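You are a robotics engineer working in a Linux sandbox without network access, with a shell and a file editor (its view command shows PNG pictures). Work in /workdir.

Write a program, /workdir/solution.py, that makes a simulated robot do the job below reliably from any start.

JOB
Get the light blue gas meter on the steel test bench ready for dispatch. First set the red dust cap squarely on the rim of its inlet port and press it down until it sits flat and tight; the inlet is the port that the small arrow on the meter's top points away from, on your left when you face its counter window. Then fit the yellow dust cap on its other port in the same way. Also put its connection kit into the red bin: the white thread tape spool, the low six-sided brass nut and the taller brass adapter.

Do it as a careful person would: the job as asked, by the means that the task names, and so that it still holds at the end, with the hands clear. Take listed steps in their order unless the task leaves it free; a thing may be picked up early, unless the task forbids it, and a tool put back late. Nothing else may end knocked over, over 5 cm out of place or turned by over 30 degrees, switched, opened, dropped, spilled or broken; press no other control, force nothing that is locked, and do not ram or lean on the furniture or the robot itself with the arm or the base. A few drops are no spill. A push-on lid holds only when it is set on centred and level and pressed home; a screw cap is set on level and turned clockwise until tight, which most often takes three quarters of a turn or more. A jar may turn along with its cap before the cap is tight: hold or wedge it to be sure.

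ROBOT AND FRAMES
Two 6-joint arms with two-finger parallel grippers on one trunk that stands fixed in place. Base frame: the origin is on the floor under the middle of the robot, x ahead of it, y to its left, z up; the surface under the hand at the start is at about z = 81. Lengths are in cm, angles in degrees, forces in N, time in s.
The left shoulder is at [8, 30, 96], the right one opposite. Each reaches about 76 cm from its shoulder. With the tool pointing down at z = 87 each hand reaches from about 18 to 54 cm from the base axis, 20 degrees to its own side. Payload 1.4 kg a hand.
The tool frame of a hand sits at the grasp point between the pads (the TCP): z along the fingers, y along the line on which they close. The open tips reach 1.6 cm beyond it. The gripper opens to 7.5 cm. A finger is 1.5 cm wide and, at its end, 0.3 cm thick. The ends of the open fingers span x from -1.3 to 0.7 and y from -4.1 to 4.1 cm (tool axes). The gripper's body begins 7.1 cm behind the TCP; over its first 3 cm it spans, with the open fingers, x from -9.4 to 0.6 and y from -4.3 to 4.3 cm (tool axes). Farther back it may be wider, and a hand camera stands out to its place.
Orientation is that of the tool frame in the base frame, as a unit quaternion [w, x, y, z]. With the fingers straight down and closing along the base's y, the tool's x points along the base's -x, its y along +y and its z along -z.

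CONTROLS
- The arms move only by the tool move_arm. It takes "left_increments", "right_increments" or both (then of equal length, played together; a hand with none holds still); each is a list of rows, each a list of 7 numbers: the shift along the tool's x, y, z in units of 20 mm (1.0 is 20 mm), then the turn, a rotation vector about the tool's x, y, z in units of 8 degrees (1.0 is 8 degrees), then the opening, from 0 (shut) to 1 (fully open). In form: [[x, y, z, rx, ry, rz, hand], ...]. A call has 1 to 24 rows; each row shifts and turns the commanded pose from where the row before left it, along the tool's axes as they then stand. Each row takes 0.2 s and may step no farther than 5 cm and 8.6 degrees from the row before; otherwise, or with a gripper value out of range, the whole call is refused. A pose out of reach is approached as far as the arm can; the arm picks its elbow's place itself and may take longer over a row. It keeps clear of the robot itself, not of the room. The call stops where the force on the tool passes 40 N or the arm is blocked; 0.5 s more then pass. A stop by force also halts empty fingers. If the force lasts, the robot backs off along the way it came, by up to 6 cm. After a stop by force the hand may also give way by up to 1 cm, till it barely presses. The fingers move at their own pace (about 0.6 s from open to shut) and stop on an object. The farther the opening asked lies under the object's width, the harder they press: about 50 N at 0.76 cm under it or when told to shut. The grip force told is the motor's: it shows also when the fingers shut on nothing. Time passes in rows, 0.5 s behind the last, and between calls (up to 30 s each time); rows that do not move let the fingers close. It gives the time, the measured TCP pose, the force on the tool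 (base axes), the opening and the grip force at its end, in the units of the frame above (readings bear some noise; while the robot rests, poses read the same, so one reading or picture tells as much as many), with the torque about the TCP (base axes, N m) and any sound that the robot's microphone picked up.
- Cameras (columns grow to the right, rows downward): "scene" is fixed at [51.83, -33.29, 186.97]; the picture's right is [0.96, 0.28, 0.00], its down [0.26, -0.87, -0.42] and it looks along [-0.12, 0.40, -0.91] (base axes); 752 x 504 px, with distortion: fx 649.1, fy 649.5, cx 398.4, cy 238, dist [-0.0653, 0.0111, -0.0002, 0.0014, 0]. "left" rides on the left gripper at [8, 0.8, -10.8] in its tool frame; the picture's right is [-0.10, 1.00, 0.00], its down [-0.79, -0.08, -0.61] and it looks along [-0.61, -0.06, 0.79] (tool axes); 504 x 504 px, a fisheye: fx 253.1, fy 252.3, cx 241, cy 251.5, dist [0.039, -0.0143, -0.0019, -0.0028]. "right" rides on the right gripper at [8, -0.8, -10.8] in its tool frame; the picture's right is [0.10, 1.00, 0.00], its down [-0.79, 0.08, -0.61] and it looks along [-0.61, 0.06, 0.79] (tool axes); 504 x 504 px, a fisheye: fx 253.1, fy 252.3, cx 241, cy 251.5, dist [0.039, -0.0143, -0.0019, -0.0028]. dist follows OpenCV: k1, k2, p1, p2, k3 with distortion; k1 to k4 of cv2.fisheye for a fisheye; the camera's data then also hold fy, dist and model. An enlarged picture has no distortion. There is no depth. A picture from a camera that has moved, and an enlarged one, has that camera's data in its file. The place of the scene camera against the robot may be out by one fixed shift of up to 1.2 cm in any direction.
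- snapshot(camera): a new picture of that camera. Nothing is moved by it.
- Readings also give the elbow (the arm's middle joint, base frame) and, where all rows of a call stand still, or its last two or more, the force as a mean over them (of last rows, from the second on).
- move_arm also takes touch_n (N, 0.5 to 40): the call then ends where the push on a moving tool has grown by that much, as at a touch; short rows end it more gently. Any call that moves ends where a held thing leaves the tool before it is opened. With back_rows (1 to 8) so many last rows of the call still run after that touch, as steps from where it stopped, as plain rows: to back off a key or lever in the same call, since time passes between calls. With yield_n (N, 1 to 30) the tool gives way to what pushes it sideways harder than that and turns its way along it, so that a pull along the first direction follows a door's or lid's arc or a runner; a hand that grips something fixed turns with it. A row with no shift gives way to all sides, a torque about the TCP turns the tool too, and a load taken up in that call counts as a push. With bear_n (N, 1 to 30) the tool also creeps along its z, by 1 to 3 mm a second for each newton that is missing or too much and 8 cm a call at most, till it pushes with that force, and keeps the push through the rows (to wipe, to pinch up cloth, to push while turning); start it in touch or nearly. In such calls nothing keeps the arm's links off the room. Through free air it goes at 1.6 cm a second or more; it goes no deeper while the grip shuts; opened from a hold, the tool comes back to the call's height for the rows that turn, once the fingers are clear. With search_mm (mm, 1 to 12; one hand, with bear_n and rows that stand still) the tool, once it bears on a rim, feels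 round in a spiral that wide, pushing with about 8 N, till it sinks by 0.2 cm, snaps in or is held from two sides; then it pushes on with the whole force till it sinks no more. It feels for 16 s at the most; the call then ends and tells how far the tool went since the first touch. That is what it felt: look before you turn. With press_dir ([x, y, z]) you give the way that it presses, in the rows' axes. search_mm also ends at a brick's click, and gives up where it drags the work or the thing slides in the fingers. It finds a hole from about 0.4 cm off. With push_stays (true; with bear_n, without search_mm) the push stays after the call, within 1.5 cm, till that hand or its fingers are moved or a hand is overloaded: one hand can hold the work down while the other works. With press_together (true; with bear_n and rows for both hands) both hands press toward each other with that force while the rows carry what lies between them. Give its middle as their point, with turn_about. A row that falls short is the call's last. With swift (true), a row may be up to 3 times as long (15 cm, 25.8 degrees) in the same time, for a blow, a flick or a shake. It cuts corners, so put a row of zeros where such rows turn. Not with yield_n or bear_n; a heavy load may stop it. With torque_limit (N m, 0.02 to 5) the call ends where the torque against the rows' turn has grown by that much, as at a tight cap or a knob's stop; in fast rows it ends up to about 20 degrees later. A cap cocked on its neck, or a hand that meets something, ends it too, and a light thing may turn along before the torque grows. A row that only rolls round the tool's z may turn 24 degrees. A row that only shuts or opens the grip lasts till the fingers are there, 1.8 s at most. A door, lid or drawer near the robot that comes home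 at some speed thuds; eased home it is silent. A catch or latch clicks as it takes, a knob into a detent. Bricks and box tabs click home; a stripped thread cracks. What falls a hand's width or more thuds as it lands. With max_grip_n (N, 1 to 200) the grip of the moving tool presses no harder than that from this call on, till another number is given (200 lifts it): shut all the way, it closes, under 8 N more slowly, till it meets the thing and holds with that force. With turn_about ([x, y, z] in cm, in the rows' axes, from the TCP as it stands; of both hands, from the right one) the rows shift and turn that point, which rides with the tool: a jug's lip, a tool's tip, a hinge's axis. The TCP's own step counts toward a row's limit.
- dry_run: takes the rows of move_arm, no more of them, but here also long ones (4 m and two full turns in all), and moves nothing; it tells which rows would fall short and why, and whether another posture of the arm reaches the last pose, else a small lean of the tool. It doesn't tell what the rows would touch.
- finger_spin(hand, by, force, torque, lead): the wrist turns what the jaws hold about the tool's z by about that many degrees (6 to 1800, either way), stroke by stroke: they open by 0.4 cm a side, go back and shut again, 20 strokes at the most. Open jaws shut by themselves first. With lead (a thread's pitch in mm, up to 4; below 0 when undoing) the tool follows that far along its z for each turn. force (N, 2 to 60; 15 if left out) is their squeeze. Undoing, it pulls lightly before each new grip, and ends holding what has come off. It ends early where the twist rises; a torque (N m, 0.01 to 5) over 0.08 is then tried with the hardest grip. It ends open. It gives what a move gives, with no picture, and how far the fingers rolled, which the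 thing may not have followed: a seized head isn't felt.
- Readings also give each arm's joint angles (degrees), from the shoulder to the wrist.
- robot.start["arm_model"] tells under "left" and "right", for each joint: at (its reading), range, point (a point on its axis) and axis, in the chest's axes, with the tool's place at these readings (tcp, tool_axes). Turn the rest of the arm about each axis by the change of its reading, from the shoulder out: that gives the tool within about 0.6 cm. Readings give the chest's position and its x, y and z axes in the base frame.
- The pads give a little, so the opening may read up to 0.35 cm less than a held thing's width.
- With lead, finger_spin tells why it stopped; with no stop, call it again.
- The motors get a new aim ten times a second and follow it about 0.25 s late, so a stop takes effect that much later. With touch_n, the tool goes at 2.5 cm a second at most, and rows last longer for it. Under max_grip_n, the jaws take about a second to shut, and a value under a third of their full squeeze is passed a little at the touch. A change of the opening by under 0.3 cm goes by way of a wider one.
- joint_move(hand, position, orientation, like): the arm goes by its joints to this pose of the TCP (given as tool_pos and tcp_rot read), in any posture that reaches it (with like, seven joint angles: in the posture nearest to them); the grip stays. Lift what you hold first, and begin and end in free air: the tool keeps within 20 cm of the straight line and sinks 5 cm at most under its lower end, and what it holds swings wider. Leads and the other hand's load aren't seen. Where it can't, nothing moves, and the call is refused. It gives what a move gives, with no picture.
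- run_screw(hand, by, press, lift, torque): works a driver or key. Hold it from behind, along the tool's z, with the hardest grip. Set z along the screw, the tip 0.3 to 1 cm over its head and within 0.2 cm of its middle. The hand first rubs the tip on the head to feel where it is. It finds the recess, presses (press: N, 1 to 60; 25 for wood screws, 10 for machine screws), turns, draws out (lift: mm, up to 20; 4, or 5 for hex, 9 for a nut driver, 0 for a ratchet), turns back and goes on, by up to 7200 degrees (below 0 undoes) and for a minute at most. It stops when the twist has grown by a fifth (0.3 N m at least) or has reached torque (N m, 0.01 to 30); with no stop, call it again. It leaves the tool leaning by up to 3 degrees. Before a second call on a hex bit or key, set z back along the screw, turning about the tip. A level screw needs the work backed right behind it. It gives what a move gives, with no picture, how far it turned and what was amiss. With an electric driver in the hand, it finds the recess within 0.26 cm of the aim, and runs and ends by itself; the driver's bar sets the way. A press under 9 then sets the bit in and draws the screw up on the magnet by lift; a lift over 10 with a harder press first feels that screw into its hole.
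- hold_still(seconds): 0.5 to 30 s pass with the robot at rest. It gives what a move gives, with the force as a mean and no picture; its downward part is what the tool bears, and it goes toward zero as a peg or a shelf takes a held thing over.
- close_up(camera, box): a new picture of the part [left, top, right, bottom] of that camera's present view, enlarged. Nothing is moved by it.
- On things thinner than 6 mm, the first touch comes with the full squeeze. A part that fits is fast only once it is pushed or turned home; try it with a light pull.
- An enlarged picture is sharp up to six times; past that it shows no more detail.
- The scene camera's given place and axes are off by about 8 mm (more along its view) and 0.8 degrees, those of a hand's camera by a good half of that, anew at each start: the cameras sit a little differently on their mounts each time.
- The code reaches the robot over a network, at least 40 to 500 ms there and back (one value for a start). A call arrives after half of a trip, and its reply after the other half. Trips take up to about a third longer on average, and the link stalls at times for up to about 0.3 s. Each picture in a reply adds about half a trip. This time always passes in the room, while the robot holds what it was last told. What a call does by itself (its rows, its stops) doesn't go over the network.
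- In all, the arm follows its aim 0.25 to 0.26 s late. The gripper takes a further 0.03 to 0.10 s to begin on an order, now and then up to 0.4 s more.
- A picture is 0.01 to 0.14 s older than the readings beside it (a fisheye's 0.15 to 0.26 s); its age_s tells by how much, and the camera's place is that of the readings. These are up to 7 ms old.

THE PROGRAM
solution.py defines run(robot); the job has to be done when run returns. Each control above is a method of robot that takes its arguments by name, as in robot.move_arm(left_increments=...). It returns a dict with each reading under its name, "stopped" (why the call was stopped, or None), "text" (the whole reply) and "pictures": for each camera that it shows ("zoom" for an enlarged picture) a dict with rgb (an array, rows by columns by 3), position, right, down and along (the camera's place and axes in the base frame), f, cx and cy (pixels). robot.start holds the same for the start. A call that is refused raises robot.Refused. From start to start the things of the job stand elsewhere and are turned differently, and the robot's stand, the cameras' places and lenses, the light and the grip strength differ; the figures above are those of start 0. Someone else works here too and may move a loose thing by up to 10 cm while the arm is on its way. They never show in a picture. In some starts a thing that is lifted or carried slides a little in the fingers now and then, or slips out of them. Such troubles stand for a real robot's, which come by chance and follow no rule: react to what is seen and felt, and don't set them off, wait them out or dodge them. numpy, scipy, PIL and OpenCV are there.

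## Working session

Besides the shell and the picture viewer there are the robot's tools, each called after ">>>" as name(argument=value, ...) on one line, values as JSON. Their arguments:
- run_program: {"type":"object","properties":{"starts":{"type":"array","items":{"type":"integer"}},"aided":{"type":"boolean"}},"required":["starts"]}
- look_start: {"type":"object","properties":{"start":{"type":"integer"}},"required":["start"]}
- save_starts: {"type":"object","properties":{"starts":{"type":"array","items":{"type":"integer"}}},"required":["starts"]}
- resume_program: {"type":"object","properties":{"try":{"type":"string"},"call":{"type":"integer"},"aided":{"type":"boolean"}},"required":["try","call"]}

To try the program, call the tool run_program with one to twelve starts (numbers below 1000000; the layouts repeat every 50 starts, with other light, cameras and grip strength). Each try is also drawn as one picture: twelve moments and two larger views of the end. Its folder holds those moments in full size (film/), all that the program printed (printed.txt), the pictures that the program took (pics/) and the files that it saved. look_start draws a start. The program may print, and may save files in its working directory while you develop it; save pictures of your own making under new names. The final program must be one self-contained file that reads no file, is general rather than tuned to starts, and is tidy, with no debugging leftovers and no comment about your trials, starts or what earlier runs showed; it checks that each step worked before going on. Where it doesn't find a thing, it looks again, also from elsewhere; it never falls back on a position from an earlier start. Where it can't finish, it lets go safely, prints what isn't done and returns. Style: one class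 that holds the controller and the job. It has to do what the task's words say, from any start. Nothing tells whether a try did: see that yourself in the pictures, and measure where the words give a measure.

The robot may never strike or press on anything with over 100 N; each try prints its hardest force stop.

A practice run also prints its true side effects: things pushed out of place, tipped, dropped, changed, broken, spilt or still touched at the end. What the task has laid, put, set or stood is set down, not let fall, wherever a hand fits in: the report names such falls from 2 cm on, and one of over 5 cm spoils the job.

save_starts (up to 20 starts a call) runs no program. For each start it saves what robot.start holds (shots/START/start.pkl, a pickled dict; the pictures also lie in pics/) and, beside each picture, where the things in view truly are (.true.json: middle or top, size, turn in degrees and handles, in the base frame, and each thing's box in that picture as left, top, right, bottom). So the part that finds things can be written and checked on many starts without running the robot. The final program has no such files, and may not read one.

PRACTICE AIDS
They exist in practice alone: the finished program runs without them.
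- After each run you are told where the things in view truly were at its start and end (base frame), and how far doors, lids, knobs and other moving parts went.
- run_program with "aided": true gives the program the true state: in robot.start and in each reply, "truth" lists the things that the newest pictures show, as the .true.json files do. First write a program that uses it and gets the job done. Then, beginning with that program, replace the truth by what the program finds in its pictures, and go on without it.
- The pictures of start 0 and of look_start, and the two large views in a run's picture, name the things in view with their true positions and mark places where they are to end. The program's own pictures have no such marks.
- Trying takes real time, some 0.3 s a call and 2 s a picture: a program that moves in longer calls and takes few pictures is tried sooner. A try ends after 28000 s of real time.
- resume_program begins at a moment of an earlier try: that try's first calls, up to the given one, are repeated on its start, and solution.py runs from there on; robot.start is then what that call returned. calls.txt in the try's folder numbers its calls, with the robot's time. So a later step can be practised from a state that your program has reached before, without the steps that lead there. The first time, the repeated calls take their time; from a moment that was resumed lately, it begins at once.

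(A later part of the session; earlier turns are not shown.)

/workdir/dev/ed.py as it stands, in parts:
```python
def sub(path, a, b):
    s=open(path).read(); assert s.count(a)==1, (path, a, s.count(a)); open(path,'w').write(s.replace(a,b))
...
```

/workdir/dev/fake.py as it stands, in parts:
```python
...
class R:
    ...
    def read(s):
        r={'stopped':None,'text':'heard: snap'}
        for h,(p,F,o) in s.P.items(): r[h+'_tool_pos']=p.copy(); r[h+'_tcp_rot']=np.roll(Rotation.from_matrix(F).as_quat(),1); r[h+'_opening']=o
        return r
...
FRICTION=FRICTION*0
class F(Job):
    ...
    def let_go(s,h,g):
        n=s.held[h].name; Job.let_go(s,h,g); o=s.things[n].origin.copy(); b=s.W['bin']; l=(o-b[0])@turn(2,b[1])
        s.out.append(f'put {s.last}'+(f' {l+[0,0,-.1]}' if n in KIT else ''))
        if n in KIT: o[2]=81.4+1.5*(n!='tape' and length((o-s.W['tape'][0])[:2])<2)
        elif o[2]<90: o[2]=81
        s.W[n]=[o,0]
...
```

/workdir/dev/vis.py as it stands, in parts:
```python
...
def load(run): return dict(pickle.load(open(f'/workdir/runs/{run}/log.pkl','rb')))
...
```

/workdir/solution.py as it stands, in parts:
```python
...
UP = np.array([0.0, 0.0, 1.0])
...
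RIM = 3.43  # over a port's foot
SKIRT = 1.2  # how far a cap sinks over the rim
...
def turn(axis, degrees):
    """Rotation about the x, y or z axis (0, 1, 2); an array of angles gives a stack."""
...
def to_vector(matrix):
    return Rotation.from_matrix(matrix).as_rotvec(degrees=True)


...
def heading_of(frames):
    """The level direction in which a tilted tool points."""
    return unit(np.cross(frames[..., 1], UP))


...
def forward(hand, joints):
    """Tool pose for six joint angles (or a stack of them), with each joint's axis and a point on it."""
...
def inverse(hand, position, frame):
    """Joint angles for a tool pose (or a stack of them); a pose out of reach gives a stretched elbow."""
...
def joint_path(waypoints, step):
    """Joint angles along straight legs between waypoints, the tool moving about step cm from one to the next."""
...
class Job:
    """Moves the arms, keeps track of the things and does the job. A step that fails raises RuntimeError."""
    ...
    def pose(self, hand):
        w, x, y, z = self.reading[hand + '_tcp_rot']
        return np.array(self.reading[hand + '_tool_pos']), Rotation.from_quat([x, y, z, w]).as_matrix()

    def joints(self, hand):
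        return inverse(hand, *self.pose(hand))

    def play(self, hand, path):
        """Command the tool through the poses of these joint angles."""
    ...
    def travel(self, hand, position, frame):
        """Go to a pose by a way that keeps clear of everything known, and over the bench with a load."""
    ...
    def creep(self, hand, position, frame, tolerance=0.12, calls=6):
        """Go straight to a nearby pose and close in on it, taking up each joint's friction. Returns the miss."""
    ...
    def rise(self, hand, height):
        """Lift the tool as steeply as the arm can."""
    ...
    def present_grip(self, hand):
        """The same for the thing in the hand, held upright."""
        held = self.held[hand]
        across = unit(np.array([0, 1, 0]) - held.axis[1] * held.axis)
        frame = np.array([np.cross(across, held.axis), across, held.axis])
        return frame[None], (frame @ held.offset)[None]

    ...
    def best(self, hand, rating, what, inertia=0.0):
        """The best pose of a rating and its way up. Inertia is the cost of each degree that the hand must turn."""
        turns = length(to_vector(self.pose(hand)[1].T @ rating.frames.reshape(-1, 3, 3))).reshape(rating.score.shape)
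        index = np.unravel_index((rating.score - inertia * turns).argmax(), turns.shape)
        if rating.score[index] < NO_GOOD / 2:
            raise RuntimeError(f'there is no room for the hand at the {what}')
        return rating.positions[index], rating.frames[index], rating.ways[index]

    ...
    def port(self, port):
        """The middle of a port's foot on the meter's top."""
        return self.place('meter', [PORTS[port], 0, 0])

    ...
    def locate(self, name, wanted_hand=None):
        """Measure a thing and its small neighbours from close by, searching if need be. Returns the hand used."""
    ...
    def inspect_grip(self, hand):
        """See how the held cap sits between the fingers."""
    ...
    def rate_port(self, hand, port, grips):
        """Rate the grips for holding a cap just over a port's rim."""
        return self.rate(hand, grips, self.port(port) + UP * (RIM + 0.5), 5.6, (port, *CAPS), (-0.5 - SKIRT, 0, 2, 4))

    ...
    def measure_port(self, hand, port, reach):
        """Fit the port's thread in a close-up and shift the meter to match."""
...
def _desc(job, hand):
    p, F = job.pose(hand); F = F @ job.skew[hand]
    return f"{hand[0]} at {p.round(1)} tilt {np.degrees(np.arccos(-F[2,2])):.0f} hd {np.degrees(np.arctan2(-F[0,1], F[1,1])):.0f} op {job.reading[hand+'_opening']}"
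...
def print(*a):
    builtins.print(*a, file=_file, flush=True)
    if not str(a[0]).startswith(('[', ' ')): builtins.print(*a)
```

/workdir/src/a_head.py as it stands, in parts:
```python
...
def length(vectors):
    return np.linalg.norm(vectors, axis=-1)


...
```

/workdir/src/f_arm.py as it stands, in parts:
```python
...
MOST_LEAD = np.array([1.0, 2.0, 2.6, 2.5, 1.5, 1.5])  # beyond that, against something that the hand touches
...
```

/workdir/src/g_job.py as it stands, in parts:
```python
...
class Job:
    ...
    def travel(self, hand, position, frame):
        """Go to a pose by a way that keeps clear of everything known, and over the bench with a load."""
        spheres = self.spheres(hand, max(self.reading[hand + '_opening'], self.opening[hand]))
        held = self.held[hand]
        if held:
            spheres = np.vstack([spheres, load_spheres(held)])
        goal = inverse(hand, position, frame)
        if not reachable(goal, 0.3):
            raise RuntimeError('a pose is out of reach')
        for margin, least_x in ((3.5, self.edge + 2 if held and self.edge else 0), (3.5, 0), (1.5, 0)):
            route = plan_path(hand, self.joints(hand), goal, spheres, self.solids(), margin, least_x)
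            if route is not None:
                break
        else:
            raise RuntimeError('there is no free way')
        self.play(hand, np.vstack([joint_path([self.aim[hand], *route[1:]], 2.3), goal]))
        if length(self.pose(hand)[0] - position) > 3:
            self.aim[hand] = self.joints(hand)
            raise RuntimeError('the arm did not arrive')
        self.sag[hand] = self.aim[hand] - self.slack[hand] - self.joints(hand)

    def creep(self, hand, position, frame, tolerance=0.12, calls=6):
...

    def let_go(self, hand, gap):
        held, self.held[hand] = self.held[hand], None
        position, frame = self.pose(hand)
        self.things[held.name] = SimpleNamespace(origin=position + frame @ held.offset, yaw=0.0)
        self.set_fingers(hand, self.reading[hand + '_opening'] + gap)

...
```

```bash
cd /workdir && grep -n "" runs/022_start18/log.txt | sed -n '/== stow tape/,$p' | grep -v "skew\|  creep" | cut -c1-170 | head -190
```

```text
189:[200 314] == stow tape
190:[200 314] == locate bin left
191:[201 321] travel l at [ 56.5  10.  103.3] tilt 35 hd -21 op 7.51
192:[202 321]   fit#41 bin hand [63.3  7.  82. ] y-2 ln [1. 1.] sup 0.74 err [-0.7 -0.1  1. ] ty-3 tt0
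193:[202 321]      lip 0.50
194:[202 321] == locate tape
195:[203 326] travel l at [46.3  9.2 94.8] tilt 25 hd -26 op 7.51
196:[204 326]   fit#42 tape hand [51.3  6.  81.6] y0 ln [-0. -1.] sup 0.79 err [-0.5 -0.4  0.6] ty35 tt0
198:[204 326] == pick left tape
199:[204 326]   best tape score 1.96 [50.87  6.09 83.55] [0. 0. 1.]
200:[205 331] travel l at [51.1  6.2 90.2] tilt 35 hd -15 op 7.51
201:[206 331]   fit#43 tape hand [51.3  5.6 81.8] y-0 ln [ 1. -1.] sup 0.80 err [-0.5 -0.8  0.8] ty35 tt0
203:[206 331]   best tape score 1.96 [50.89  5.84 83.69] [0. 0. 1.]
206:[209 337] fingers l at [50.9  5.8 83.6] tilt 35 hd -15 op 5.23
208:[210 339] == locate bin left
209:[211 343] travel l at [ 55.2   9.3 100.2] tilt 33 hd -22 op 5.23
210:[212 343]   fit#44 bin hand [63.6  7.4 82.1] y-1 ln [-0.  1.] sup 0.56 err [-0.4  0.3  1.1] ty-3 tt0
211:[212 343]      lip 0.50
212:[212 343]   best bin score 0.35 [64.57  6.06 84.32] [-0.29  0.08  1.  ]
213:[213 349] travel l at [61.9  7.1 94.5] tilt 35 hd -16 op 5.23
214:[214 349]   fit#45 bin hand [63.6  6.7 82.2] y-0 ln [-1.  1.] sup 0.72 err [-0.4 -0.4  1.2] ty-3 tt0
215:[214 349]      lip 0.50
216:[214 349]   best bin score 0.06 [63.78  5.32 84.41] [-0.3   0.03  1.  ]
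217:[214 349] == put left
221:[222 362] fingers l at [63.8  5.4 84.3] tilt 35 hd -6 op 6.12
223:[223 365] == locate bin left
224:[224 368] travel l at [55.9  9.  99.8] tilt 32 hd -22 op 6.12
225:[225 368]   fit#46 bin hand [63.8  7.3 82.1] y-1 ln [-1.  2.] sup 0.70 err [-0.2  0.2  1.1] ty-3 tt0
226:[225 368]      lip 0.50
227:[226 368]   fit#47 tape hand [64.3  5.7 82.3] y0 ln [-0. -1.] sup 0.25 err [0.  0.  0.9] ty45 tt0
228:[226 368]      in sight 0.00
229:[228 379] travel l at [23.4 47.2 98.8] tilt 4 hd 43 op 6.12
230:[229 379]   fit#48 tape scene [62.   7.  82.3] y-0 ln [-0. -0.] sup 0.68 err [-2.3  1.3  0.9] ty45 tt0
231:[229 379] == stow nut
232:[229 379] == locate bin left
233:[231 388] travel l at [ 55.9  10.  100.6] tilt 32 hd -21 op 6.12
234:[232 388]   fit#49 bin hand [63.1  7.3 82.3] y0 ln [-1. -0.] sup 0.69 err [-0.9  0.2  1.3] ty-3 tt0
235:[232 388]      lip 0.50
236:[232 388] == locate nut
237:[233 393] travel l at [56.  28.2 94.7] tilt 25 hd -1 op 6.12
238:[234 393]   fit#50 adapter hand [49.4 23.8 81.8] y12 ln [ 1. -0.] sup 0.71 err [ 0.  -0.   0.8] ty107 tt0
240:[235 393]   fit#51 nut hand [61.9 27.7 81.6] y36 ln [-1. -0.] sup 0.73 err [0.1 0.5 0.6] ty-176 tt0
242:[235 393] == pick left nut
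243:[235 393]   best nut score 1.90 [61.46 27.85 83.55] [0. 0. 1.]
244:[236 399] travel l at [61.6 27.8 89.8] tilt 35 hd -25 op 6.5
245:[237 399]   fit#52 nut hand [61.8 27.7 81.8] y36 ln [-1.  0.] sup 0.81 err [-0.   0.5  0.8] ty-176 tt0
247:[237 399]   best nut score 1.89 [61.28 27.79 83.75] [0. 0. 1.]
250:[240 405] fingers l at [61.4 27.8 83.7] tilt 35 hd -25 op 4.3
252:[241 407] == locate bin left
253:[242 411] travel l at [55.3  9.9 99.4] tilt 32 hd -22 op 4.3
254:[243 411]   fit#53 bin hand [63.4  7.2 82.2] y0 ln [-1.  1.] sup 0.64 err [-0.6  0.1  1.2] ty-3 tt0
255:[243 411]      lip 0.50
256:[243 411]   best bin score 0.07 [63.71  5.99 86.51] [-0.59  0.1   1.  ]
257:[244 415] travel l at [57.8  7.4 96.4] tilt 34 hd -10 op 4.3
258:[245 415]   fit#54 bin hand [63.4  6.6 82. ] y0 ln [0. 1.] sup 0.67 err [-0.6 -0.5  1. ] ty-3 tt0
259:[245 415]      lip 0.50
260:[245 415]   best bin score -0.39 [63.77  5.43 85.65] [-0.28  0.1   1.  ]
261:[246 420] travel l at [61.1  6.6 95.6] tilt 35 hd -20 op 4.3
262:[247 420]   fit#55 bin hand [63.9  6.8 82.4] y1 ln [-0.  1.] sup 0.67 err [-0.1 -0.3  1.4] ty-3 tt0
263:[247 420]      lip 0.50
264:[247 420]   best bin score -1.74 [64.17  7.66 86.68] [-0.6   0.05  1.  ]
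265:[248 426] travel l at [58.3  8.5 95.2] tilt 33 hd -6 op 4.3
266:[249 426]   fit#56 bin hand [63.5  6.6 82.1] y1 ln [1. 1.] sup 0.70 err [-0.5 -0.5  1.1] ty-3 tt0
267:[249 426]      lip 0.50
268:[249 426] == put left
272:[256 437] fingers l at [64.4  7.6 86.8] tilt 36 hd -5 op 5.21
274:[257 440] == locate bin left
275:[258 442] travel l at [56.   9.  99.4] tilt 32 hd -22 op 5.21
276:[259 442]   fit#57 bin hand [63.3  7.4 82.4] y1 ln [-1.  1.] sup 0.67 err [-0.7  0.3  1.4] ty-3 tt0
277:[259 442]      lip 0.50
278:[260 442]   fit#58 nut hand [65.4  8.9 83.6] y53 ln [ 1. -0.] sup 0.19 err [ 0.2 -0.   2.5] ty-162 tt30
279:[260 442]      in sight 0.21
280:[262 453] travel l at [23.5 47.2 98.9] tilt 4 hd 43 op 5.21
281:[263 453]   fit#59 nut scene [62.3  9.8 85.9] y-1 ln [0. 0.] sup 0.25 err [-2.9  0.9  4.8] ty-162 tt30
282:[263 453] == survey nut
283:[265 453]   fit#60 nut scene [62.9 10.6 82.3] y48 ln [0. 0.] sup 0.29 err [-2.3  1.7  1.2] ty-162 tt30
284:[266 453]   fit#61 nut scene [72.2 20.6 82.9] y39 ln [-0. -0.] sup 0.23 err [ 7.  11.7  1.8] ty-162 tt30
285:[266 453]      in sight 0.25
286:[267 453]   fit#62 nut scene [47.2 25.3 81.8] y17 ln [ 0. -0.] sup 0.38 err [-18.   16.4   0.7] ty-162 tt30
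287:[268 453]   fit#63 nut scene [ 50.4 -18.4  82.3] y15 ln [ 0. -0.] sup 0.15 err [-14.8 -27.3   1.2] ty-162 tt30
288:[268 453]      in sight 0.00
289:[269 453]   fit#64 nut scene [37.  19.8 81.5] y29 ln [ 0. -0.] sup 0.15 err [-28.2  10.9   0.4] ty-162 tt30
290:[270 465] travel l at [ 33.   32.3 104.5] tilt 15 hd -0 op 5.21
291:[272 465]   fit#65 nut hand [74.7 22.3 81.5] y46 ln [-1. -1.] sup 0.36 err [ 9.5 13.4  0.4] ty-162 tt30
292:[272 465]      in sight 0.31
293:[273 465]   fit#66 nut hand [51.1 24.2 80.2] y19 ln [-1.  1.] sup 0.39 err [-14.1  15.3  -0.9] ty-162 tt30
294:[274 465]   fit#67 nut hand [41.8 50.2 80.8] y31 ln [ 0. -1.] sup 0.16 err [-23.4  41.3  -0.3] ty-162 tt30
295:[275 474] travel l at [ 34.4  12.2 119.7] tilt 42 hd -20 op 5.21
296:[277 474]   fit#68 nut hand [74.4 18.7 82. ] y53 ln [ 1. -1.] sup 0.28 err [9.2 9.8 0.9] ty-162 tt30
297:[277 474]      in sight 0.36
298:[278 474]   fit#69 nut hand [48.4 22.8 82. ] y18 ln [-0.  0.] sup 0.46 err [-16.8  13.9   0.9] ty-162 tt30
299:[278 474]   fit#70 yellow cap hand [48.6 22.6 82.1] y0 ln [0. 2.] sup 0.31 err [ -1.9  41.7 -25.6] ty-67 tt0
300:[278 474]   fit#71 adapter hand [47.7 22.8 81.9] y19 ln [ 2. -1.] sup 0.81 err [-1.7 -1.   0.9] ty107 tt0
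301:[279 474]   fit#72 nut hand [ 43.8 -52.7  83.4] y33 ln [-0.  2.] sup 0.19 err [-21.4 -61.6   2.3] ty-162 tt30
302:[280 474]   fit#73 nut hand [ 46.6 -59.6  79.1] y33 ln [-1. -1.] sup 0.13 err [-18.6 -68.5  -2. ] ty-162 tt30
303:[282 489] travel l at [ 34.3  46.2 105.3] tilt 17 hd 9 op 5.21
304:[284 489]   fit#74 nut hand [73.4 22.2 81.5] y38 ln [0. 0.] sup 0.26 err [ 8.2 13.3  0.4] ty-162 tt30
305:[284 489]      in sight 0.20
306:[285 489]   fit#75 nut hand [50.6 25.4 80.6] y22 ln [-1.  0.] sup 0.30 err [-14.6  16.5  -0.5] ty-162 tt30
307:[286 489]   fit#76 nut hand [43.2 48.  79.1] y33 ln [-1. -1.] sup 0.11 err [-22.   39.1  -2. ] ty-162 tt30
308:[287 489]   fit#77 nut hand [42.9 56.1 79.4] y31 ln [-0. -1.] sup 0.22 err [-22.3  47.2  -1.7] ty-162 tt30
309:[288 489]   fit#78 nut hand [28.8 66.5 83.7] y15 ln [-0. -1.] sup 0.18 err [-36.4  57.6   2.6] ty-162 tt30
310:[289 498] travel l at [23.4 47.2 98.9] tilt 3 hd 43 op 5.21
311:[290 502] travel r at [ 32.8 -32.  104.3] tilt 15 hd -7 op 0.85
312:[292 502]   fit#79 nut hand [43.1  8.1 80.5] y29 ln [-0. -1.] sup 0.17 err [-22.1  -0.8  -0.6] ty-162 tt30
313:[293 502]   fit#80 nut hand [42.9  0.3 80.5] y29 ln [-0. -0.] sup 0.17 err [-22.3  -8.6  -0.6] ty-162 tt30
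314:[294 502]   fit#81 nut hand [43.4 -8.6 79.5] y27 ln [ 1. -1.] sup 0.17 err [-21.8 -17.5  -1.6] ty-162 tt30
315:[295 512] travel r at [ 34. -12. 120.] tilt 41 hd 13 op 0.85
316:[297 512]   fit#82 nut hand [50.1 25.2 80.7] y14 ln [ 1. -2.] sup 0.41 err [-15.1  16.3  -0.4] ty-162 tt30
317:[298 512]   fit#83 nut hand [40.6  2.7 83. ] y28 ln [-0.  1.] sup 0.15 err [-24.6  -6.2   1.9] ty-162 tt30
318:[299 512]   fit#84 nut hand [41.  25.1 84.1] y28 ln [-0.  2.] sup 0.20 err [-24.2  16.2   3. ] ty-162 tt30
319:[301 524] travel r at [ 34.1 -45.9 105.1] tilt 17 hd -17 op 0.85
320:[303 524]   fit#85 nut hand [ 41.1 -20.1  83.2] y29 ln [ 0. -1.] sup 0.17 err [-24.1 -29.    2.1] ty-162 tt30
321:[304 524]   fit#86 nut hand [ 40.5 -22.5  84.4] y29 ln [-0. -0.] sup 0.17 err [-24.7 -31.4   3.3] ty-162 tt30
322:[305 529] travel r at [ 23.3 -47.   98.8] tilt 6 hd -50 op 0.85
323:[305 529] == stow adapter
324:[305 529] == locate bin left
325:[307 538] travel l at [ 55.4  10.2 101. ] tilt 33 hd -21 op 5.21
326:[308 538]   fit#87 bin hand [63.8  7.  82. ] y-0 ln [0. 2.] sup 0.72 err [-0.2 -0.1  1. ] ty-3 tt0
327:[308 538]      lip 0.50
328:[308 538] == locate adapter
329:[309 544] travel l at [45.8 23.6 96. ] tilt 25 hd -8 op 5.21
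330:[310 544]   fit#88 adapter hand [49.2 23.9 81.8] y19 ln [-0. -0.] sup 0.82 err [-0.2  0.1  0.8] ty107 tt0
332:[310 544] == pick left adapter
333:[310 544]   best adapter score 2.00 [48.63 23.93 86.19] [0. 0. 1.]
334:[311 548] travel l at [48.8 24.  92.4] tilt 35 hd -5 op 4.81
335:[312 548]   fit#89 adapter hand [49.1 23.7 81.9] y19 ln [ 0. -0.] sup 0.79 err [-0.3 -0.1  0.9] ty107 tt0
337:[312 548]   best adapter score 2.00 [48.62 23.8  86.25] [0. 0. 1.]
340:[318 558] fingers l at [48.6 23.7 86.3] tilt 35 hd -5 op 1.95
342:[319 560] == locate bin left
343:[321 567] travel l at [55.9  9.9 99.9] tilt 32 hd -21 op 1.95
344:[322 567]   fit#90 bin hand [63.8  7.1 82. ] y-1 ln [-1.  2.] sup 0.58 err [-0.2 -0.   1. ] ty-3 tt0
345:[322 567]      lip 0.50
346:[322 567]   best bin score -0.82 [61.05 11.02 87.5 ] [0. 0. 1.]
347:[323 571] travel l at [60.9 11.1 97. ] tilt 34 hd -2 op 1.95
348:[324 571]   fit#91 bin hand [63.8  6.9 82.4] y1 ln [-0.  1.] sup 0.66 err [-0.2 -0.2  1.4] ty-3 tt0
349:[324 571]      lip 0.50
350:adapter: there is no room for the hand at the bin
351:[324 571] == get_clear
353:[325 576]   best bench score 1.08 [49.89 24.22 86.76] [0. 0. 1.]
354:[326 581] travel l at [49.8 24.4 94.8] tilt 33 hd -5 op 1.95
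355:[326 581] == put left
359:[331 589] fingers l at [49.9 24.3 86.4] tilt 35 hd -5 op 2.85
361:[332 592] == stow adapter
362:[332 592] == locate bin left
363:[333 597] travel l at [ 56.3   9.7 101. ] tilt 33 hd -21 op 2.85
364:[334 597]   fit#92 bin hand [63.3  7.2 82.4] y1 ln [-1.  1.] sup 0.71 err [-0.7  0.1  1.4] ty-3 tt0
365:[334 597]      lip 0.50
366:[334 597] == locate adapter
367:[335 603] travel l at [46.8 23.9 96. ] tilt 25 hd -8 op 2.85
368:[336 603]   fit#93 adapter hand [50.5 24.3 81.8] y18 ln [-0. -0.] sup 0.80 err [-0.2  0.1  0.8] ty106 tt0
370:[336 603] == pick left adapter
371:[336 603]   best adapter score 2.00 [49.9  24.32 86.17] [0. 0. 1.]
372:[337 608] travel l at [50.  24.4 91.8] tilt 39 hd -5 op 4.76
373:[338 608]   fit#94 adapter hand [50.9 25.8 84.7] y1 ln [-0.  0.] sup 0.06 err [-6.4 -4.2  3.7] ty105 tt0
374:adapter: the adapter is no longer where it was
375:[338 608] == get_clear
376:[339 612] fingers l at [50.  24.4 91.8] tilt 39 hd -5 op 6.28
378:[340 614] == stow adapter
379:[340 614] == locate bin left
380:[341 620] travel l at [ 55.6  10.  100.5] tilt 33 hd -21 op 6.28
381:[342 620]   fit#95 bin hand [63.8  7.  82.1] y-0 ln [-0.  2.] sup 0.68 err [-0.2 -0.1  1.1] ty-3 tt0
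382:[342 620]      lip 0.50
383:[342 620] == locate adapter
384:[343 625] travel l at [46.9 24.1 95.9] tilt 25 hd -7 op 6.28
385:[344 625]   fit#96 adapter hand [50.5 20.1 86.2] y23 ln [-0. -0.] sup 0.11 err [-6.8 -9.9  5.2] ty105 tt0
386:[346 625]   fit#97 adapter hand [56.7 30.2 81.9] y16 ln [ 0. -0.] sup 0.74 err [-0.6  0.2  0.9] ty105 tt0
388:[346 625] == pick left adapter
389:[346 625]   best adapter score 1.99 [56.19 30.19 86.33] [0. 0. 1.]
390:[347 632] travel l at [56.1 30.2 92.5] tilt 35 hd 5 op 4.78
391:[348 632]   fit#98 adapter hand [57.1 30.2 81.9] y17 ln [0. 0.] sup 0.81 err [-0.2  0.2  0.9] ty105 tt0
393:[348 632]   best adapter score 1.99 [56.57 30.16 86.27] [0. 0. 1.]
396:[351 639] fingers l at [56.5 30.2 86.4] tilt 35 hd 6 op 2.06
398:[352 641] == locate bin left
399:[353 646] travel l at [ 55.9   9.8 100.1] tilt 32 hd -21 op 2.05
400:[354 646]   fit#99 bin hand [63.7  6.7 82.2] y-1 ln [1. 3.] sup 0.67 err [-0.3 -0.4  1.2] ty-3 tt0
401:[354 646]      lip 0.50
402:[354 646]   best bin score -0.86 [61.02 10.72 87.8 ] [0. 0. 1.]
403:[355 650] travel l at [60.8 10.8 97.7] tilt 34 hd -6 op 2.05
404:[356 650]   fit#100 bin hand [63.9  7.  82.3] y1 ln [-0.  1.] sup 0.65 err [-0.1 -0.1  1.3] ty-3 tt0
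405:[356 650]      lip 0.50
406:[356 650]   best bin score -0.91 [61.04 10.93 87.86] [0. 0. 1.]
407:[356 650] == put left
411:[365 664] fingers l at [61.1 11.  87.8] tilt 36 hd -6 op 2.95
413:[366 668] == locate bin left
414:[367 671] travel l at [56.2  9.9 99.9] tilt 32 hd -21 op 2.95
415:[368 671]   fit#101 bin hand [63.2  7.2 82.4] y0 ln [-1.  1.] sup 0.64 err [-0.6  0.1  1.4] ty-3 tt0
416:[368 671]      lip 0.50
417:[369 671]   fit#102 adapter hand [61.4 10.8 82.6] y-3 ln [-0. -0.] sup 0.22 err [-0.5 -0.4  1.2] ty95 tt0
418:[369 671]      in sight 0.00
```

```bash
cd /workdir && cp -r src src_v3 && cat dev/ed.py && cat build.sh && cat dev/vis.py | head -40 && python - <<'E'
import pickle,numpy as np
S=pickle.load(open('runs/022_start16/servo.pkl','rb'))
for n,h,a0,j0,p,j1,f,o,held in S:
    if 217<=n<=220: print(n,p[-1].tolist(),j1.tolist())
E
```

```text
def sub(path, a, b):
    s=open(path).read(); assert s.count(a)==1, (path, a, s.count(a)); open(path,'w').write(s.replace(a,b))
def cut(path, a, b, new):
    s=open(path).read(); i=s.index(a); j=s.index(b,i); open(path,'w').write(s[:i]+new+s[j:])
G='/workdir/src/g_job.py'; H='/workdir/src/a_head.py'; W='/workdir/dev/wrap.py'
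#!/bin/bash
# ./build.sh -> clean solution ; ./build.sh dev -> with logging to log.txt
cd /workdir
cat src/[a-z]_*.py > solution.py
if [ "$1" = dev ]; then
cat dev/wrap.py >> solution.py
cat >> solution.py <<'F'
import builtins
_file = open('log.txt', 'w')
def print(*a):
    builtins.print(*a, file=_file, flush=True)
    if not str(a[0]).startswith(('[', ' ')): builtins.print(*a)
F
fi
python -c "import ast;ast.parse(open('solution.py').read())" && wc -l solution.py
import sys,pickle,json,glob
import numpy as np
exec(''.join(open(f).read() for f in sorted(glob.glob('/workdir/src/[a-f]_*.py'))))
np.set_printoptions(suppress=True,linewidth=200,precision=2)
from PIL import Image, ImageDraw
def overlay(view,items,size=500,text=''):
    k=size/view.rgb.shape[0]
    im=Image.fromarray(np.clip(view.rgb,0,255).astype(np.uint8)).resize((int(view.rgb.shape[1]*k),size),Image.BICUBIC); d=ImageDraw.Draw(im)
    for sh,o,a in items:
        _,px,n,c=drawn(view,sh,o,a)
        for (u,v),ci in zip((px+0.5)*k-0.5,c): d.ellipse([u-1,v-1,u+1,v+1],fill=(0,255,0) if ci else (0,255,255))
    if view.eye[2]<150: im=im.rotate(180)
    w=(im.size[0]-size)//2; im=im.crop((w,0,w+size,size)); ImageDraw.Draw(im).text((3,3),text,fill=(255,0,255))
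    return im
def grid(ims,cols=3,out='/tmp/a.png'):
    w,h=ims[0].size; G=Image.new('RGB',(cols*w,((len(ims)-1)//cols+1)*h))
    for j,i in enumerate(ims): G.paste(i,((j%cols)*w,(j//cols)*h))
    G.save(out)
def things(r):
    t=r.get('truth',[]); return t['things'] if isinstance(t,dict) else t
def load(run): return dict(pickle.load(open(f'/workdir/runs/{run}/log.pkl','rb')))
def pic(r): return make_view(list(r['pictures'].values())[0])
def sharp_score(v,sh,o,a,blur):
    key=('s',blur)
    if getattr(v,'key',None)!=key: v.sl=slopes(v,sh.colour,blur); v.key=key
    _,px,n,c=drawn(v,sh,o,a)
    pl,ri=edge_strength(sample(v.sl[0],px[:,None]),sample(v.sl[1],px[:,None]),n[:,:1,None],n[:,1:,None])
    return float(np.mean(pl[:,0]+c*ri[:,0]))
def tune(make,x0,cases,steps=(0.2,0.1,0.05,0.025),fixed=()):
    """cases: [view, origin, axes]"""
    x=np.array(x0,float)
    for st in steps:
        for rep in range(2):
            sh=make(x)
            for c in cases: f=refine(c[0],sh,c[1],c[2],4); c[1],c[2]=f.origin,f.axes
            def sc(x):
                sh=make(x); return np.mean([sharp_score(c[0],sh,c[1],c[2],round(max(1,0.6*st*c[0].focal[0]/length(c[1]-c[0].eye)),1)) for c in cases])
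            best=sc(x)
            for i in range(len(x)):
                if i in fixed: continue
217 [17.750070384953123, 45.946709010911775, 77.79013884030465, 16.838767479757756, 97.12829332362523, 10.487360215840717] [17.42271696682119, 44.87712816687271, 77.75534285832086, 17.302756778756887, 96.70875244579142, 10.451599176473318]
218 [17.777386783648012, 46.48849712095307, 77.94966455608356, 16.83029168339246, 97.12851616887494, 10.57529866617478] [17.614106646822446, 44.952634401665605, 77.91412497814059, 16.595888031407767, 96.78673968584145, 10.455631021645413]
219 [17.366097176116096, 46.96339983526996, 78.37796533883566, 17.21130042848258, 97.2015781227366, 10.5864240893265] [17.3309975194019, 44.889326065487246, 78.10438201475282, 16.451340966179885, 96.68259288132766, 10.454401759793535]
220 [17.366097176116096, 46.96339983526996, 78.37796533883566, 17.21130042848258, 97.2015781227366, 10.5864240893265] [17.35279683263985, 44.884837881416146, 77.90284165890401, 16.553911816515537, 96.72029074511903, 10.455329330043991]
```

```bash
cd /workdir && cat src/[a-g]_*.py > solution.py && cat >> solution.py <<'E'

np.set_printoptions(suppress=True, precision=2, linewidth=200)
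AIMS = {352: [17.366097176116096, 46.96339983526996, 78.37796533883566, 17.21130042848258, 97.2015781227366, 10.5864240893265],
        351: [17.777386783648012, 46.48849712095307, 77.94966455608356, 16.83029168339246, 97.12851616887494, 10.57529866617478]}
def run(robot):
    robot.start.setdefault('pictures', {})
    r0 = robot.start
    job = Job(robot); h = 'left'
    t = r0['time']; print(t, r0['text'])
    job.aim[h] = np.array(AIMS[352 if t > 351.6 else 351]); job.opening[h] = 0
    def show(tag):
        c = forward(h, job.aim[h]); m = forward(h, job.joints(h))
        print(tag, 'lead', (job.aim[h] - job.joints(h)).round(1), 'xyz', (c[0] - m[0]).round(1), 'rot', to_vector(c[1] @ m[1].T).round(1), job.reading['left_opening'])
    show('start')
    p, F = job.pose(h)
    up = inverse(h, p + [-2, 0, 8], F); mid = inverse(h, p + [-1.2, 0, 5], F)
    job.play(h, joint_path([job.aim[h], up], 2.3)); show('up'); print(job.reading['text'])
    job.play(h, joint_path([job.aim[h], mid], 2.3)); show('mid')
    job.play(h, joint_path([job.aim[h], up], 2.3)); show('up')
E
```

```text
(no output)
```

>>> resume_program(try="022_start16", call=219, aided=true)

```text
start 16: the program ran to its end; ended at 356 s after 3 calls; force stops 0; side effects: nut is still touched; picture: runs/023_start16/film.png
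truly, at the start (base frame, cm): gas meter middle [49.4, -10.6, 95.0], turned -12.0 degrees; thread tape middle [46.6, 6.3, 81.7], turned -3.0 degrees; flat-cell bin middle [59.0, 16.4, 85.0], turned 0.0 degrees; union nut middle [46.1, 21.9, 81.9], turned -141.0 degrees; brass adapter middle [58.8, 39.9, 83.0], turned -163.0 degrees; dust cap middle [46.0, -32.0, 81.8], turned -90.0 degrees; dust cap middle [48.0, -26.0, 81.8], turned -90.0 degrees; clamp button middle [39.6, 42.5, 76.7], slid to -0.0 (shut 0.0, open 0.4); flow nozzle middle [69.5, 27.4, 83.1], turned -90.0 degrees; jack knob middle [69.5, -23.0, 85.2], turned to 1079.3 degrees (shut 0.0, open 1080.0); left flap latch middle [41.4, 36.8, 58.4], slid to 0.0 (shut 0.0, open 2.0); flow nozzle middle [69.0, 20.4, 83.1], turned -70.0 degrees; blanking cap middle [70.0, -42.0, 81.3], turned -90.0 degrees; worn gasket middle [68.5, 10.4, 81.1], turned -90.0 degrees; pipe clamp middle [69.9, -51.2, 81.7], turned 110.0 degrees; gasket middle [70.0, -9.6, 81.1], turned -90.0 degrees
truly, at the end (base frame, cm): gas meter middle [49.4, -10.6, 95.0], turned -12.0 degrees; thread tape middle [59.5, 14.9, 82.1], turned 63.0 degrees; flat-cell bin middle [59.0, 16.4, 85.0], turned 0.0 degrees; union nut middle [58.4, 15.1, 89.8], turned -155.0 degrees; brass adapter middle [58.8, 39.9, 83.0], turned -163.0 degrees; flow nozzle middle [69.0, 20.4, 83.1], turned -70.0 degrees; worn gasket middle [68.5, 10.4, 81.1], turned -90.0 degrees; flow nozzle middle [69.5, 27.4, 83.1], turned -90.0 degrees; gasket middle [70.0, -9.6, 81.1], turned -90.0 degrees; dust cap middle [56.1, -10.4, 108.5], turned -65.0 degrees; dust cap middle [43.3, -7.8, 108.5], turned -135.0 degrees; clamp button middle [39.6, 42.5, 76.7],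 slid to -0.0 (shut 0.0, open 0.4); clamp ram middle [79.0, 46.5, 94.5], slid to 0.0 (shut -0.1, open 3.4); jack link middle [82.0, -15.8, 86.2], turned to -0.0 degrees (shut -10.0, open 1.0); jack link middle [82.0, -16.4, 86.2], turned to -0.0 degrees (shut -10.0, open 1.0); jack knob middle [69.5, -23.0, 85.2], turned to 1079.3 degrees (shut 0.0, open 1080.0)
truly, parts that move: clamp button slides from 0 (shut) to 4 (open) mm: -0 at the start, -0 to -0 on the way, -0 at the end; jack knob turns from 0 (shut) to 1080 (open) degrees: 1079.3 at the start, 1079.3 to 1079.3 on the way, 1079.3 at the end; left flap latch slides from 0 (shut) to 20 (open) mm: 0 at the start, 0 to 0 on the way, 0 at the end; jack link turns from -10 (shut) to 1 (open) degrees: -0 at the start, -0 to -0 on the way, -0 at the end; jack link turns from -10 (shut) to 1 (open) degrees: -0 at the start, -0 to -0 on the way, -0 at the end; jack plate slides from 0 (shut) to 24 (open) mm: 24 at the start, 24 to 24 on the way, 24 at the end; jack link turns from -10 (shut) to 1 (open) degrees: -0 at the start, -0 to -0 on the way, -0 at the end; jack link turns from -10 (shut) to 1 (open) degrees: -0 at the start, -0 to -0 on the way, -0 at the end
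352.0 time: 352.0
left_tool_pos: [60.55, 14.17, 85.34]
left_tcp_rot: [0.349, 0.036, 0.936, -0.03]
left_contact_force: [1.9, -1.6, 4.0]
left_moment: [0.08, 0.18, 0.01]
left_opening: 4.27
left_grip_force: 58.9
left_joint angles: [17.4, 45.0, 0.0, 77.9, 16.7, 96.8, 10.5]
left_elbow: [25.49, 23.7, 114.45]
right_tool_pos: [22.87, -46.99, 98.83]
right_tcp_rot: [-0.001, 0.384, 0.923, -0.002]
right_contact_force: [0.6, -0.8, 0.7]
right_moment: [-0.03, 0.02, 0.0]
right_opening: 0.87
right_grip_force: 0.2
right_joint angles: [-45.1, 2.5, 0.0, 100.1, 77.4, 90.2, 0.1]
right_elbow: [8.27, -32.1, 122.0]
left joints allow a turn about the tool's z of: [130.0, -110.0]
chest position: [-0.0, 0.01, 96.0]
chest axes: [[1.0, 0.0, 0.0001], [0.0, 1.0, 0.0], [-0.0001, 0.0, 1.0]]
start lead [0.  2.  0.4 0.7 0.5 0.1] xyz [-0.8  0.4 -2.3] rot [1.2 2.9 0.4] 4.27
up lead [ 0.4 -0.9 -0.7 -0.   0.1 -0. ] xyz [ 0.2 -0.5  1.3] rot [-0.4 -1.6 -0.4] 4.27
time: 353.9
left_tool_pos: [58.3, 14.62, 92.04]
left_tcp_rot: [0.336, 0.034, 0.941, -0.026]
left_contact_force: [0.1, 0.2, -3.5]
left_moment: [0.0, -0.07, -0.05]
left_opening: 4.27
left_grip_force: 59.3
left_joint angles: [17.7, 36.9, 0.0, 75.2, 29.0, 97.0, 11.1]
left_elbow: [23.12, 24.65, 117.19]
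right_tool_pos: [22.87, -46.99, 98.83]
right_tcp_rot: [-0.001, 0.384, 0.923, -0.002]
right_contact_force: [0.8, -1.0, -0.4]
right_moment: [-0.05, 0.01, -0.03]
right_opening: 0.87
right_grip_force: 0.1
right_joint angles: [-45.1, 2.5, 0.0, 100.1, 77.4, 90.2, 0.1]
right_elbow: [8.27, -32.1, 122.0]
left joints allow a turn about the tool's z of: [130.0, -110.0]
chest position: [0.01, 0.01, 96.0]
chest axes: [[1.0, 0.0, 0.0], [0.0, 1.0, 0.0], [0.0, 0.0, 1.0]]
mid lead [ 0.2  0.8  0.6 -0.8 -0.1 -0.3] xyz [-0.1 -0.2 -1. ] rot [ 0.3  0.6 -0.5] 4.27
up lead [ 0.4 -1.1 -1.  -0.2  0.2 -0.1] xyz [ 0.5 -0.5  1.7] rot [-0.6 -2.3 -0.4] 4.27
```

```bash
cd /workdir && python - <<'E'
exec(open('/workdir/dev/ed.py').read())
sub(G,'''    def let_go(self, hand, gap):
        held, self.held[hand] = self.held[hand], None
''','''    def let_go(self, hand, gap):
        """Stop pushing the held thing down, then open the fingers by a gap."""
        self.play(hand, [self.joints(hand)] * 2)
        held, self.held[hand] = self.held[hand], None
''')
sub(G,'''        if length(self.pose(hand)[0] - position) > 3:
            self.aim[hand] = self.joints(hand)
            raise RuntimeError('the arm did not arrive')
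        self.sag[hand] = self.aim[hand] - self.slack[hand] - self.joints(hand)
''','''        if np.any(np.abs(self.aim[hand] - self.joints(hand)) > FRICTION + MOST_LEAD / 2):
            self.aim[hand] = self.joints(hand) + self.slack[hand]
        self.sag[hand] = self.aim[hand] - self.slack[hand] - self.joints(hand)
        if length(self.pose(hand)[0] - position) > 3:
            raise RuntimeError('the arm did not arrive')
''')
E
python - <<'E'
import pickle,glob,numpy as np
exec(open('/workdir/dev/vis.py').read())
import re
L=[]
for run in sorted(glob.glob('/workdir/runs/022_*')):
    if '16' in run[-3:]: continue
    S=pickle.load(open(run+'/servo.pkl','rb'))
    tr={int(m.group(1)) for m in re.finditer(r'^\[(\d+) \d+\] travel',open(run+'/log.txt').read(),re.M)}
    for n,h,a0,j0,p,j1,f,o,held in S:
        if n in tr: L.append(np.r_[p[-1]-j1,j1[2]])
L=np.array(L); print(len(L)); 
for q in (50,90,97,99,100): print(q,np.percentile(np.abs(L[:,:6]),q,axis=0))
print((np.abs(L[:,:6])>FRICTION+MOST_LEAD/2).any(1).mean())
print(L[(np.abs(L[:,:6])>FRICTION+MOST_LEAD/2).any(1)][:40])
E
cat dev/fake.py
```

```text
234
50 [0.21 0.57 0.55 0.4  0.27 0.23]
90 [0.44 1.27 1.38 1.03 0.62 0.47]
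97 [0.67 1.53 2.07 1.57 0.95 0.64]
99 [0.73 1.84 3.04 1.73 1.11 0.68]
100 [1.2  2.31 3.31 2.1  1.21 0.69]
0.1752136752136752
[[ 0.16  1.32 -1.6   0.13  0.67  0.35 37.16]
 [-0.05  1.45 -1.88  1.07 -0.33 -0.18 37.21]
 [ 0.23  2.   -3.29  1.62  0.16  0.24 33.58]
 [-0.1  -0.06 -1.56  0.8  -0.14 -0.48 39.24]
 [-0.18  1.52 -1.95  1.02 -0.2   0.18 37.61]
 [ 0.16  0.34 -2.    1.37 -0.26 -0.36 43.96]
 [ 0.18  1.53 -3.31  2.1  -0.47 -0.36 41.59]
 [-0.14  0.66 -3.16  1.78 -0.04 -0.55 43.51]
 [-0.25  1.64 -1.94  0.54 -0.14 -0.34 40.69]
 [-0.02  1.6  -2.38  1.36  0.65  0.35 52.56]
 [ 0.4   0.65 -2.07  0.84  0.23 -0.27 40.82]
 [-0.11  1.59 -2.12  0.19  0.72  0.22 38.73]
 [ 0.29  0.36 -1.97  1.51 -0.23 -0.26 38.4 ]
 [ 0.02  0.38  0.7  -1.58  0.02  0.14 65.07]
 [ 0.37 -0.87  0.21  0.18  1.13  0.54 50.25]
 [ 0.3  -0.55 -0.29 -0.2   0.98  0.14 37.69]
 [ 0.45 -0.68  0.12 -0.21  1.11  0.46 48.59]
 [ 0.78 -0.73  1.77 -1.69  0.64 -0.18 41.48]
 [ 0.56 -0.58  1.16 -1.39  0.67  0.26 50.42]
 [ 0.52 -2.31  1.72 -1.57  0.7   0.21 48.85]
 [ 0.32 -1.84  1.1  -0.34 -0.01 -0.06 48.42]
 [ 0.7  -1.28  0.16 -0.59  0.1   0.01 94.84]
 [ 1.2  -0.32 -0.14  0.12  1.12  0.49 59.02]
 [-0.09 -0.8   1.51 -0.45 -0.28 -0.08 81.93]
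 [ 0.6  -0.08  0.14 -0.07  1.09  0.47 58.74]
 [ 0.67  0.22  0.19 -0.52  0.29  0.15 51.35]
 [ 0.69 -0.09 -0.18 -0.32  0.03  0.28 49.83]
 [ 0.3  -0.63  0.56 -0.82  1.21  0.59 31.34]
 [ 0.27 -1.84  1.22 -1.75  0.13 -0.25 98.63]
 [ 0.68 -0.32  1.1  -0.47  0.16  0.12 45.96]
 [ 0.74 -0.21  1.02 -0.54  0.45 -0.07 51.89]
 [ 0.27  0.15 -0.21 -0.38  1.11  0.37 32.13]
 [ 0.67 -1.16  0.67 -0.53 -0.04 -0.26 46.67]
 [ 0.06  1.05 -1.99  0.91 -0.13  0.   35.5 ]
 [ 0.59  1.37 -2.81  1.05  0.57  0.   37.91]
 [-0.29 -0.33  2.08 -1.01 -0.23  0.01 39.89]
 [ 0.38 -0.09  0.72 -1.44 -0.5  -0.3  51.19]
 [ 0.42 -0.53  1.81 -0.97 -0.22 -0.43 29.06]
 [-0.17 -0.05 -1.19  1.62 -0.41 -0.31 46.07]
 [-0.11  1.22 -1.79  1.32 -0.27 -0.37 43.89]]
"""Offline planning test: perfect arm, perfect sight."""
import sys,glob,time,os,json,traceback
exec(''.join(open(f).read() for f in sorted(glob.glob('/workdir/src/[a-z]_*.py'))))
np.set_printoptions(suppress=True,linewidth=200,precision=1)
os.chdir('/workdir/dev'); sys.path.insert(0,'.')
from reach import layout
def world(i,seed=None):
    T=layout(i); W={}; caps=sorted([t for k,t in T.items() if 'dust' in k],key=lambda t:-t['centre'][0])
    red=np.array([*caps[0]['centre'][:2],81.]); W['red cap']=[red,0]; W['yellow cap']=[red-[2,6,0],0]
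    for k,n in (('bin','flat-cell bin'),('tape','thread tape'),('nut','union nut'),('adapter','brass adapter')): W[k]=[np.array([*T[n]['centre'][:2],81.]),T[n]['yaw']]
    m=T['gas meter']; W['meter']=[np.array([*m['centre'][:2],81.])+turn(2,m['yaw'])@[0,1.6,24.57],m['yaw']]
    edge=red[0]-8
    if seed is not None:
        g=np.random.default_rng(seed*100+i); c=W['meter'][0]-turn(2,m['yaw'])@[0,1.6,0]; y=g.uniform(-180,180); W['meter']=[c+turn(2,y)@[0,1.6,0],y]
        R={'meter':11,'bin':9}
        def ok(): return all(length((W[a][0]-W[b][0])[:2])>R.get(a,2.9)+R.get(b,2.9) for a in W for b in W if a<b and k in (a,b)) and edge+R.get(k,3)*.7<W[k][0][0]<edge+24
        k=g.choice(list(W)); o=W[k][0]
        for _ in range(50):
            a=g.uniform(0,6.3); W[k][0]=o+g.uniform(4,10)*np.array([np.cos(a),np.sin(a),0])
            if ok(): break
        else: W[k][0]=o
        print('  moved',k,W[k][0]-o,'meter yaw %.0f'%y)
    return W,edge
class R:
    class Refused(Exception): pass
    def __init__(s):
        s.P={h:[np.array([39.5,30*SIDE[h],89.]),attitude(0,0),7.5] for h in SIDE}; s.start=s.read(); s.start['pictures']={}; s.t=0
    def read(s):
        r={'stopped':None,'text':'heard: snap'}
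        for h,(p,F,o) in s.P.items(): r[h+'_tool_pos']=p.copy(); r[h+'_tcp_rot']=np.roll(Rotation.from_matrix(F).as_quat(),1); r[h+'_opening']=o
        return r
    def move_arm(s,**k):
        (h,rows),=k.items(); h=h.split('_')[0]; P=s.P[h]
        for r in np.array(rows):
            assert length(r[:3])*2<5 and length(r[3:6])*8<8.6, r
            P[0]=P[0]+P[1]@r[:3]*2; P[1]=P[1]@to_matrix(r[3:6]*8); P[2]=r[6]*7.5 or GRIP_WIDTH[s.job.target]; s.t+=.2
        return s.read()
FRICTION=FRICTION*0
class F(Job):
    def __init__(s,W,edge):
        r=R(); r.job=s; Job.__init__(s,r); s.W=W; s.E=edge; s.out=[]
        for h in SIDE: s.lenses[h]=SimpleNamespace(eye=np.array([8,.8*SIDE[h],-10.8]))
    def calibrate(s,h):
        for p,hd in ((CLEAR,0),(PARKED,45)): s.play(h,joint_path([s.aim[h],inverse(h,p*[1,SIDE[h],1],attitude(0,hd*SIDE[h]))],2.3))
    def snapshot(s,c): pass
    def confirm(s,n,c,reach=2): s.things[n]=SimpleNamespace(origin=s.W[n][0].copy(),yaw=s.W[n][1]); return True
    def scan(s,n,c,v): return s.confirm(n,c)
    def find_edge(s,h,n): s.edge=s.E
    def inspect_grip(s,h): pass
    def measure_port(s,*a): pass
    def pick(s,h,n,w): s.target=n; Job.pick(s,h,n,w); s.out.append(f"| {n[:3]} {h[0]} pick {s.last}")
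    def let_go(s,h,g):
        n=s.held[h].name; Job.let_go(s,h,g); o=s.things[n].origin.copy(); b=s.W['bin']; l=(o-b[0])@turn(2,b[1])
        s.out.append(f'put {s.last}'+(f' {l+[0,0,-.1]}' if n in KIT else ''))
        if n in KIT: o[2]=81.4+1.5*(n!='tape' and length((o-s.W['tape'][0])[:2])<2)
        elif o[2]<90: o[2]=81
        s.W[n]=[o,0]
    def best(s,h,r,what,inertia=0):
        p,Fr,w=Job.best(s,h,r,what,inertia); s.last=f"t{np.degrees(np.arccos(-Fr[2,2])):.0f}h{np.degrees(np.arctan2(-Fr[0,1],Fr[1,1])):.0f}={r.score.max():.1f}"; return p,Fr,w
if __name__=='__main__':
    seed=int(sys.argv[1]) or None
    for i in map(int,sys.argv[2:]):
        t=time.time(); j=F(*world(i,seed)); j.run(); print(i,f'{time.time()-t:.0f}s',*j.out,flush=True)
```

```bash
cd /workdir && cat > dev/exp_seat.py <<'E'

def _seat(self, hand, port):
    self.locate('meter', hand)
    self.inspect_grip(hand)
    position, frame, way = self.best(hand, self.rate_port(hand, port, self.present_grip(hand)), port)
    ahead = heading_of(frame); side = np.cross(UP, ahead)
    swing = turn(2, np.degrees(np.arctan2(ahead[1], ahead[0])))
    lowest_look = np.clip(self.port(port)[2] + 1.8 - (position + frame @ self.lenses[hand].eye)[2], 0.7, 4.5)
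    off = np.zeros(3)
    def over_rim(height, beyond=0.0, pitch=0):
        (upright,), (lever,) = self.present_grip(hand)
        target = self.port(port) + UP * (RIM + height) + (way - UP) * max(height - 0.7, 0) + ahead * beyond + off
        S = swing @ turn(1, pitch)
        return target - S @ lever, S @ upright
    def depth():
        here, axes = self.pose(hand)
        return RIM - (here + axes @ self.held[hand].offset - self.port(port))[2]
    def A():
        self.creep(hand, *over_rim(0.3, 0.05), 0.06, 8)
        for k, back in enumerate((0, 0.2, 0.4)):
            self.creep(hand, *over_rim(-0.7, 0.05 - back), 0.1, 3)
            if depth() > 0.45: return k
    def B():
        self.creep(hand, *over_rim(0.3, 0.05), 0.06, 8)
        for k, b in enumerate((0.05, -0.15, -0.35, 0.25, 0.45)):
            self.creep(hand, *over_rim(-0.7, b), 0.1, 2)
            if depth() > 0.45: return k
            self.play(hand, self.aim[hand] + np.outer(np.sin(np.linspace(0, 2 * np.pi, 17)[1:]), [1.1, 0, 0, 0, 0, 0]))
            if depth() > 0.45: return k + 0.5
    def C(s=-1):
        self.creep(hand, *over_rim(0.6, 0.6 * s, 8 * s), 0.1, 4)
        self.creep(hand, *over_rim(-0.6, 0.6 * s, 8 * s), 0.1, 2)
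        self.creep(hand, *over_rim(-0.7, -0.3 * s, 8 * s), 0.1, 2)
        d = depth()
        self.creep(hand, *over_rim(-0.8, -0.2 * s, 0), 0.1, 2)
        if depth() > 0.45: return round(d, 2)
    self.travel(hand, *over_rim(max(lowest_look, 3.0)))
    self.measure_port(hand, port, 1.5)
    print('tilt', _desc(self, hand), 'lowest', lowest_look, self.joints(hand).round(0))
    for dx, dy in ((0, 0), (0, .3), (0, -.3), (.3, 0), (-.3, 0), (.3, .3), (-.3, -.3), (0, .5), (.3, -.5)):
        out = []
        for name, f in (('A', A), ('B', B), ('C-', C), ('C+', lambda: C(1))):
            try:
                off = np.zeros(3)
                self.creep(hand, *over_rim(max(lowest_look, 1.0)))
                if name in ('A', 'C-'):
                    self.inspect_grip(hand); self.measure_port(hand, port, 0.4)
                off = ahead * dx + side * dy
                r = f(); d1 = depth()
                if r is not None:
                    here, axes = self.pose(hand)
                    self.creep(hand, here - UP * (SKIRT + 0.1 - depth()), axes, 0.1, 3)
                out.append(f'{name}: {r} {d1:.2f} {depth():.2f}')
            except RuntimeError as e: out.append(f'{name}: {e}')
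            self.rise(hand, 2)
        print('off', dx, dy, ' | '.join(out), 'axis', self.held[hand].axis)
    raise SystemError
Job.seat = _seat
E
./build.sh dev && cat dev/exp_seat.py >> solution.py
```

```text
1496 solution.py
```

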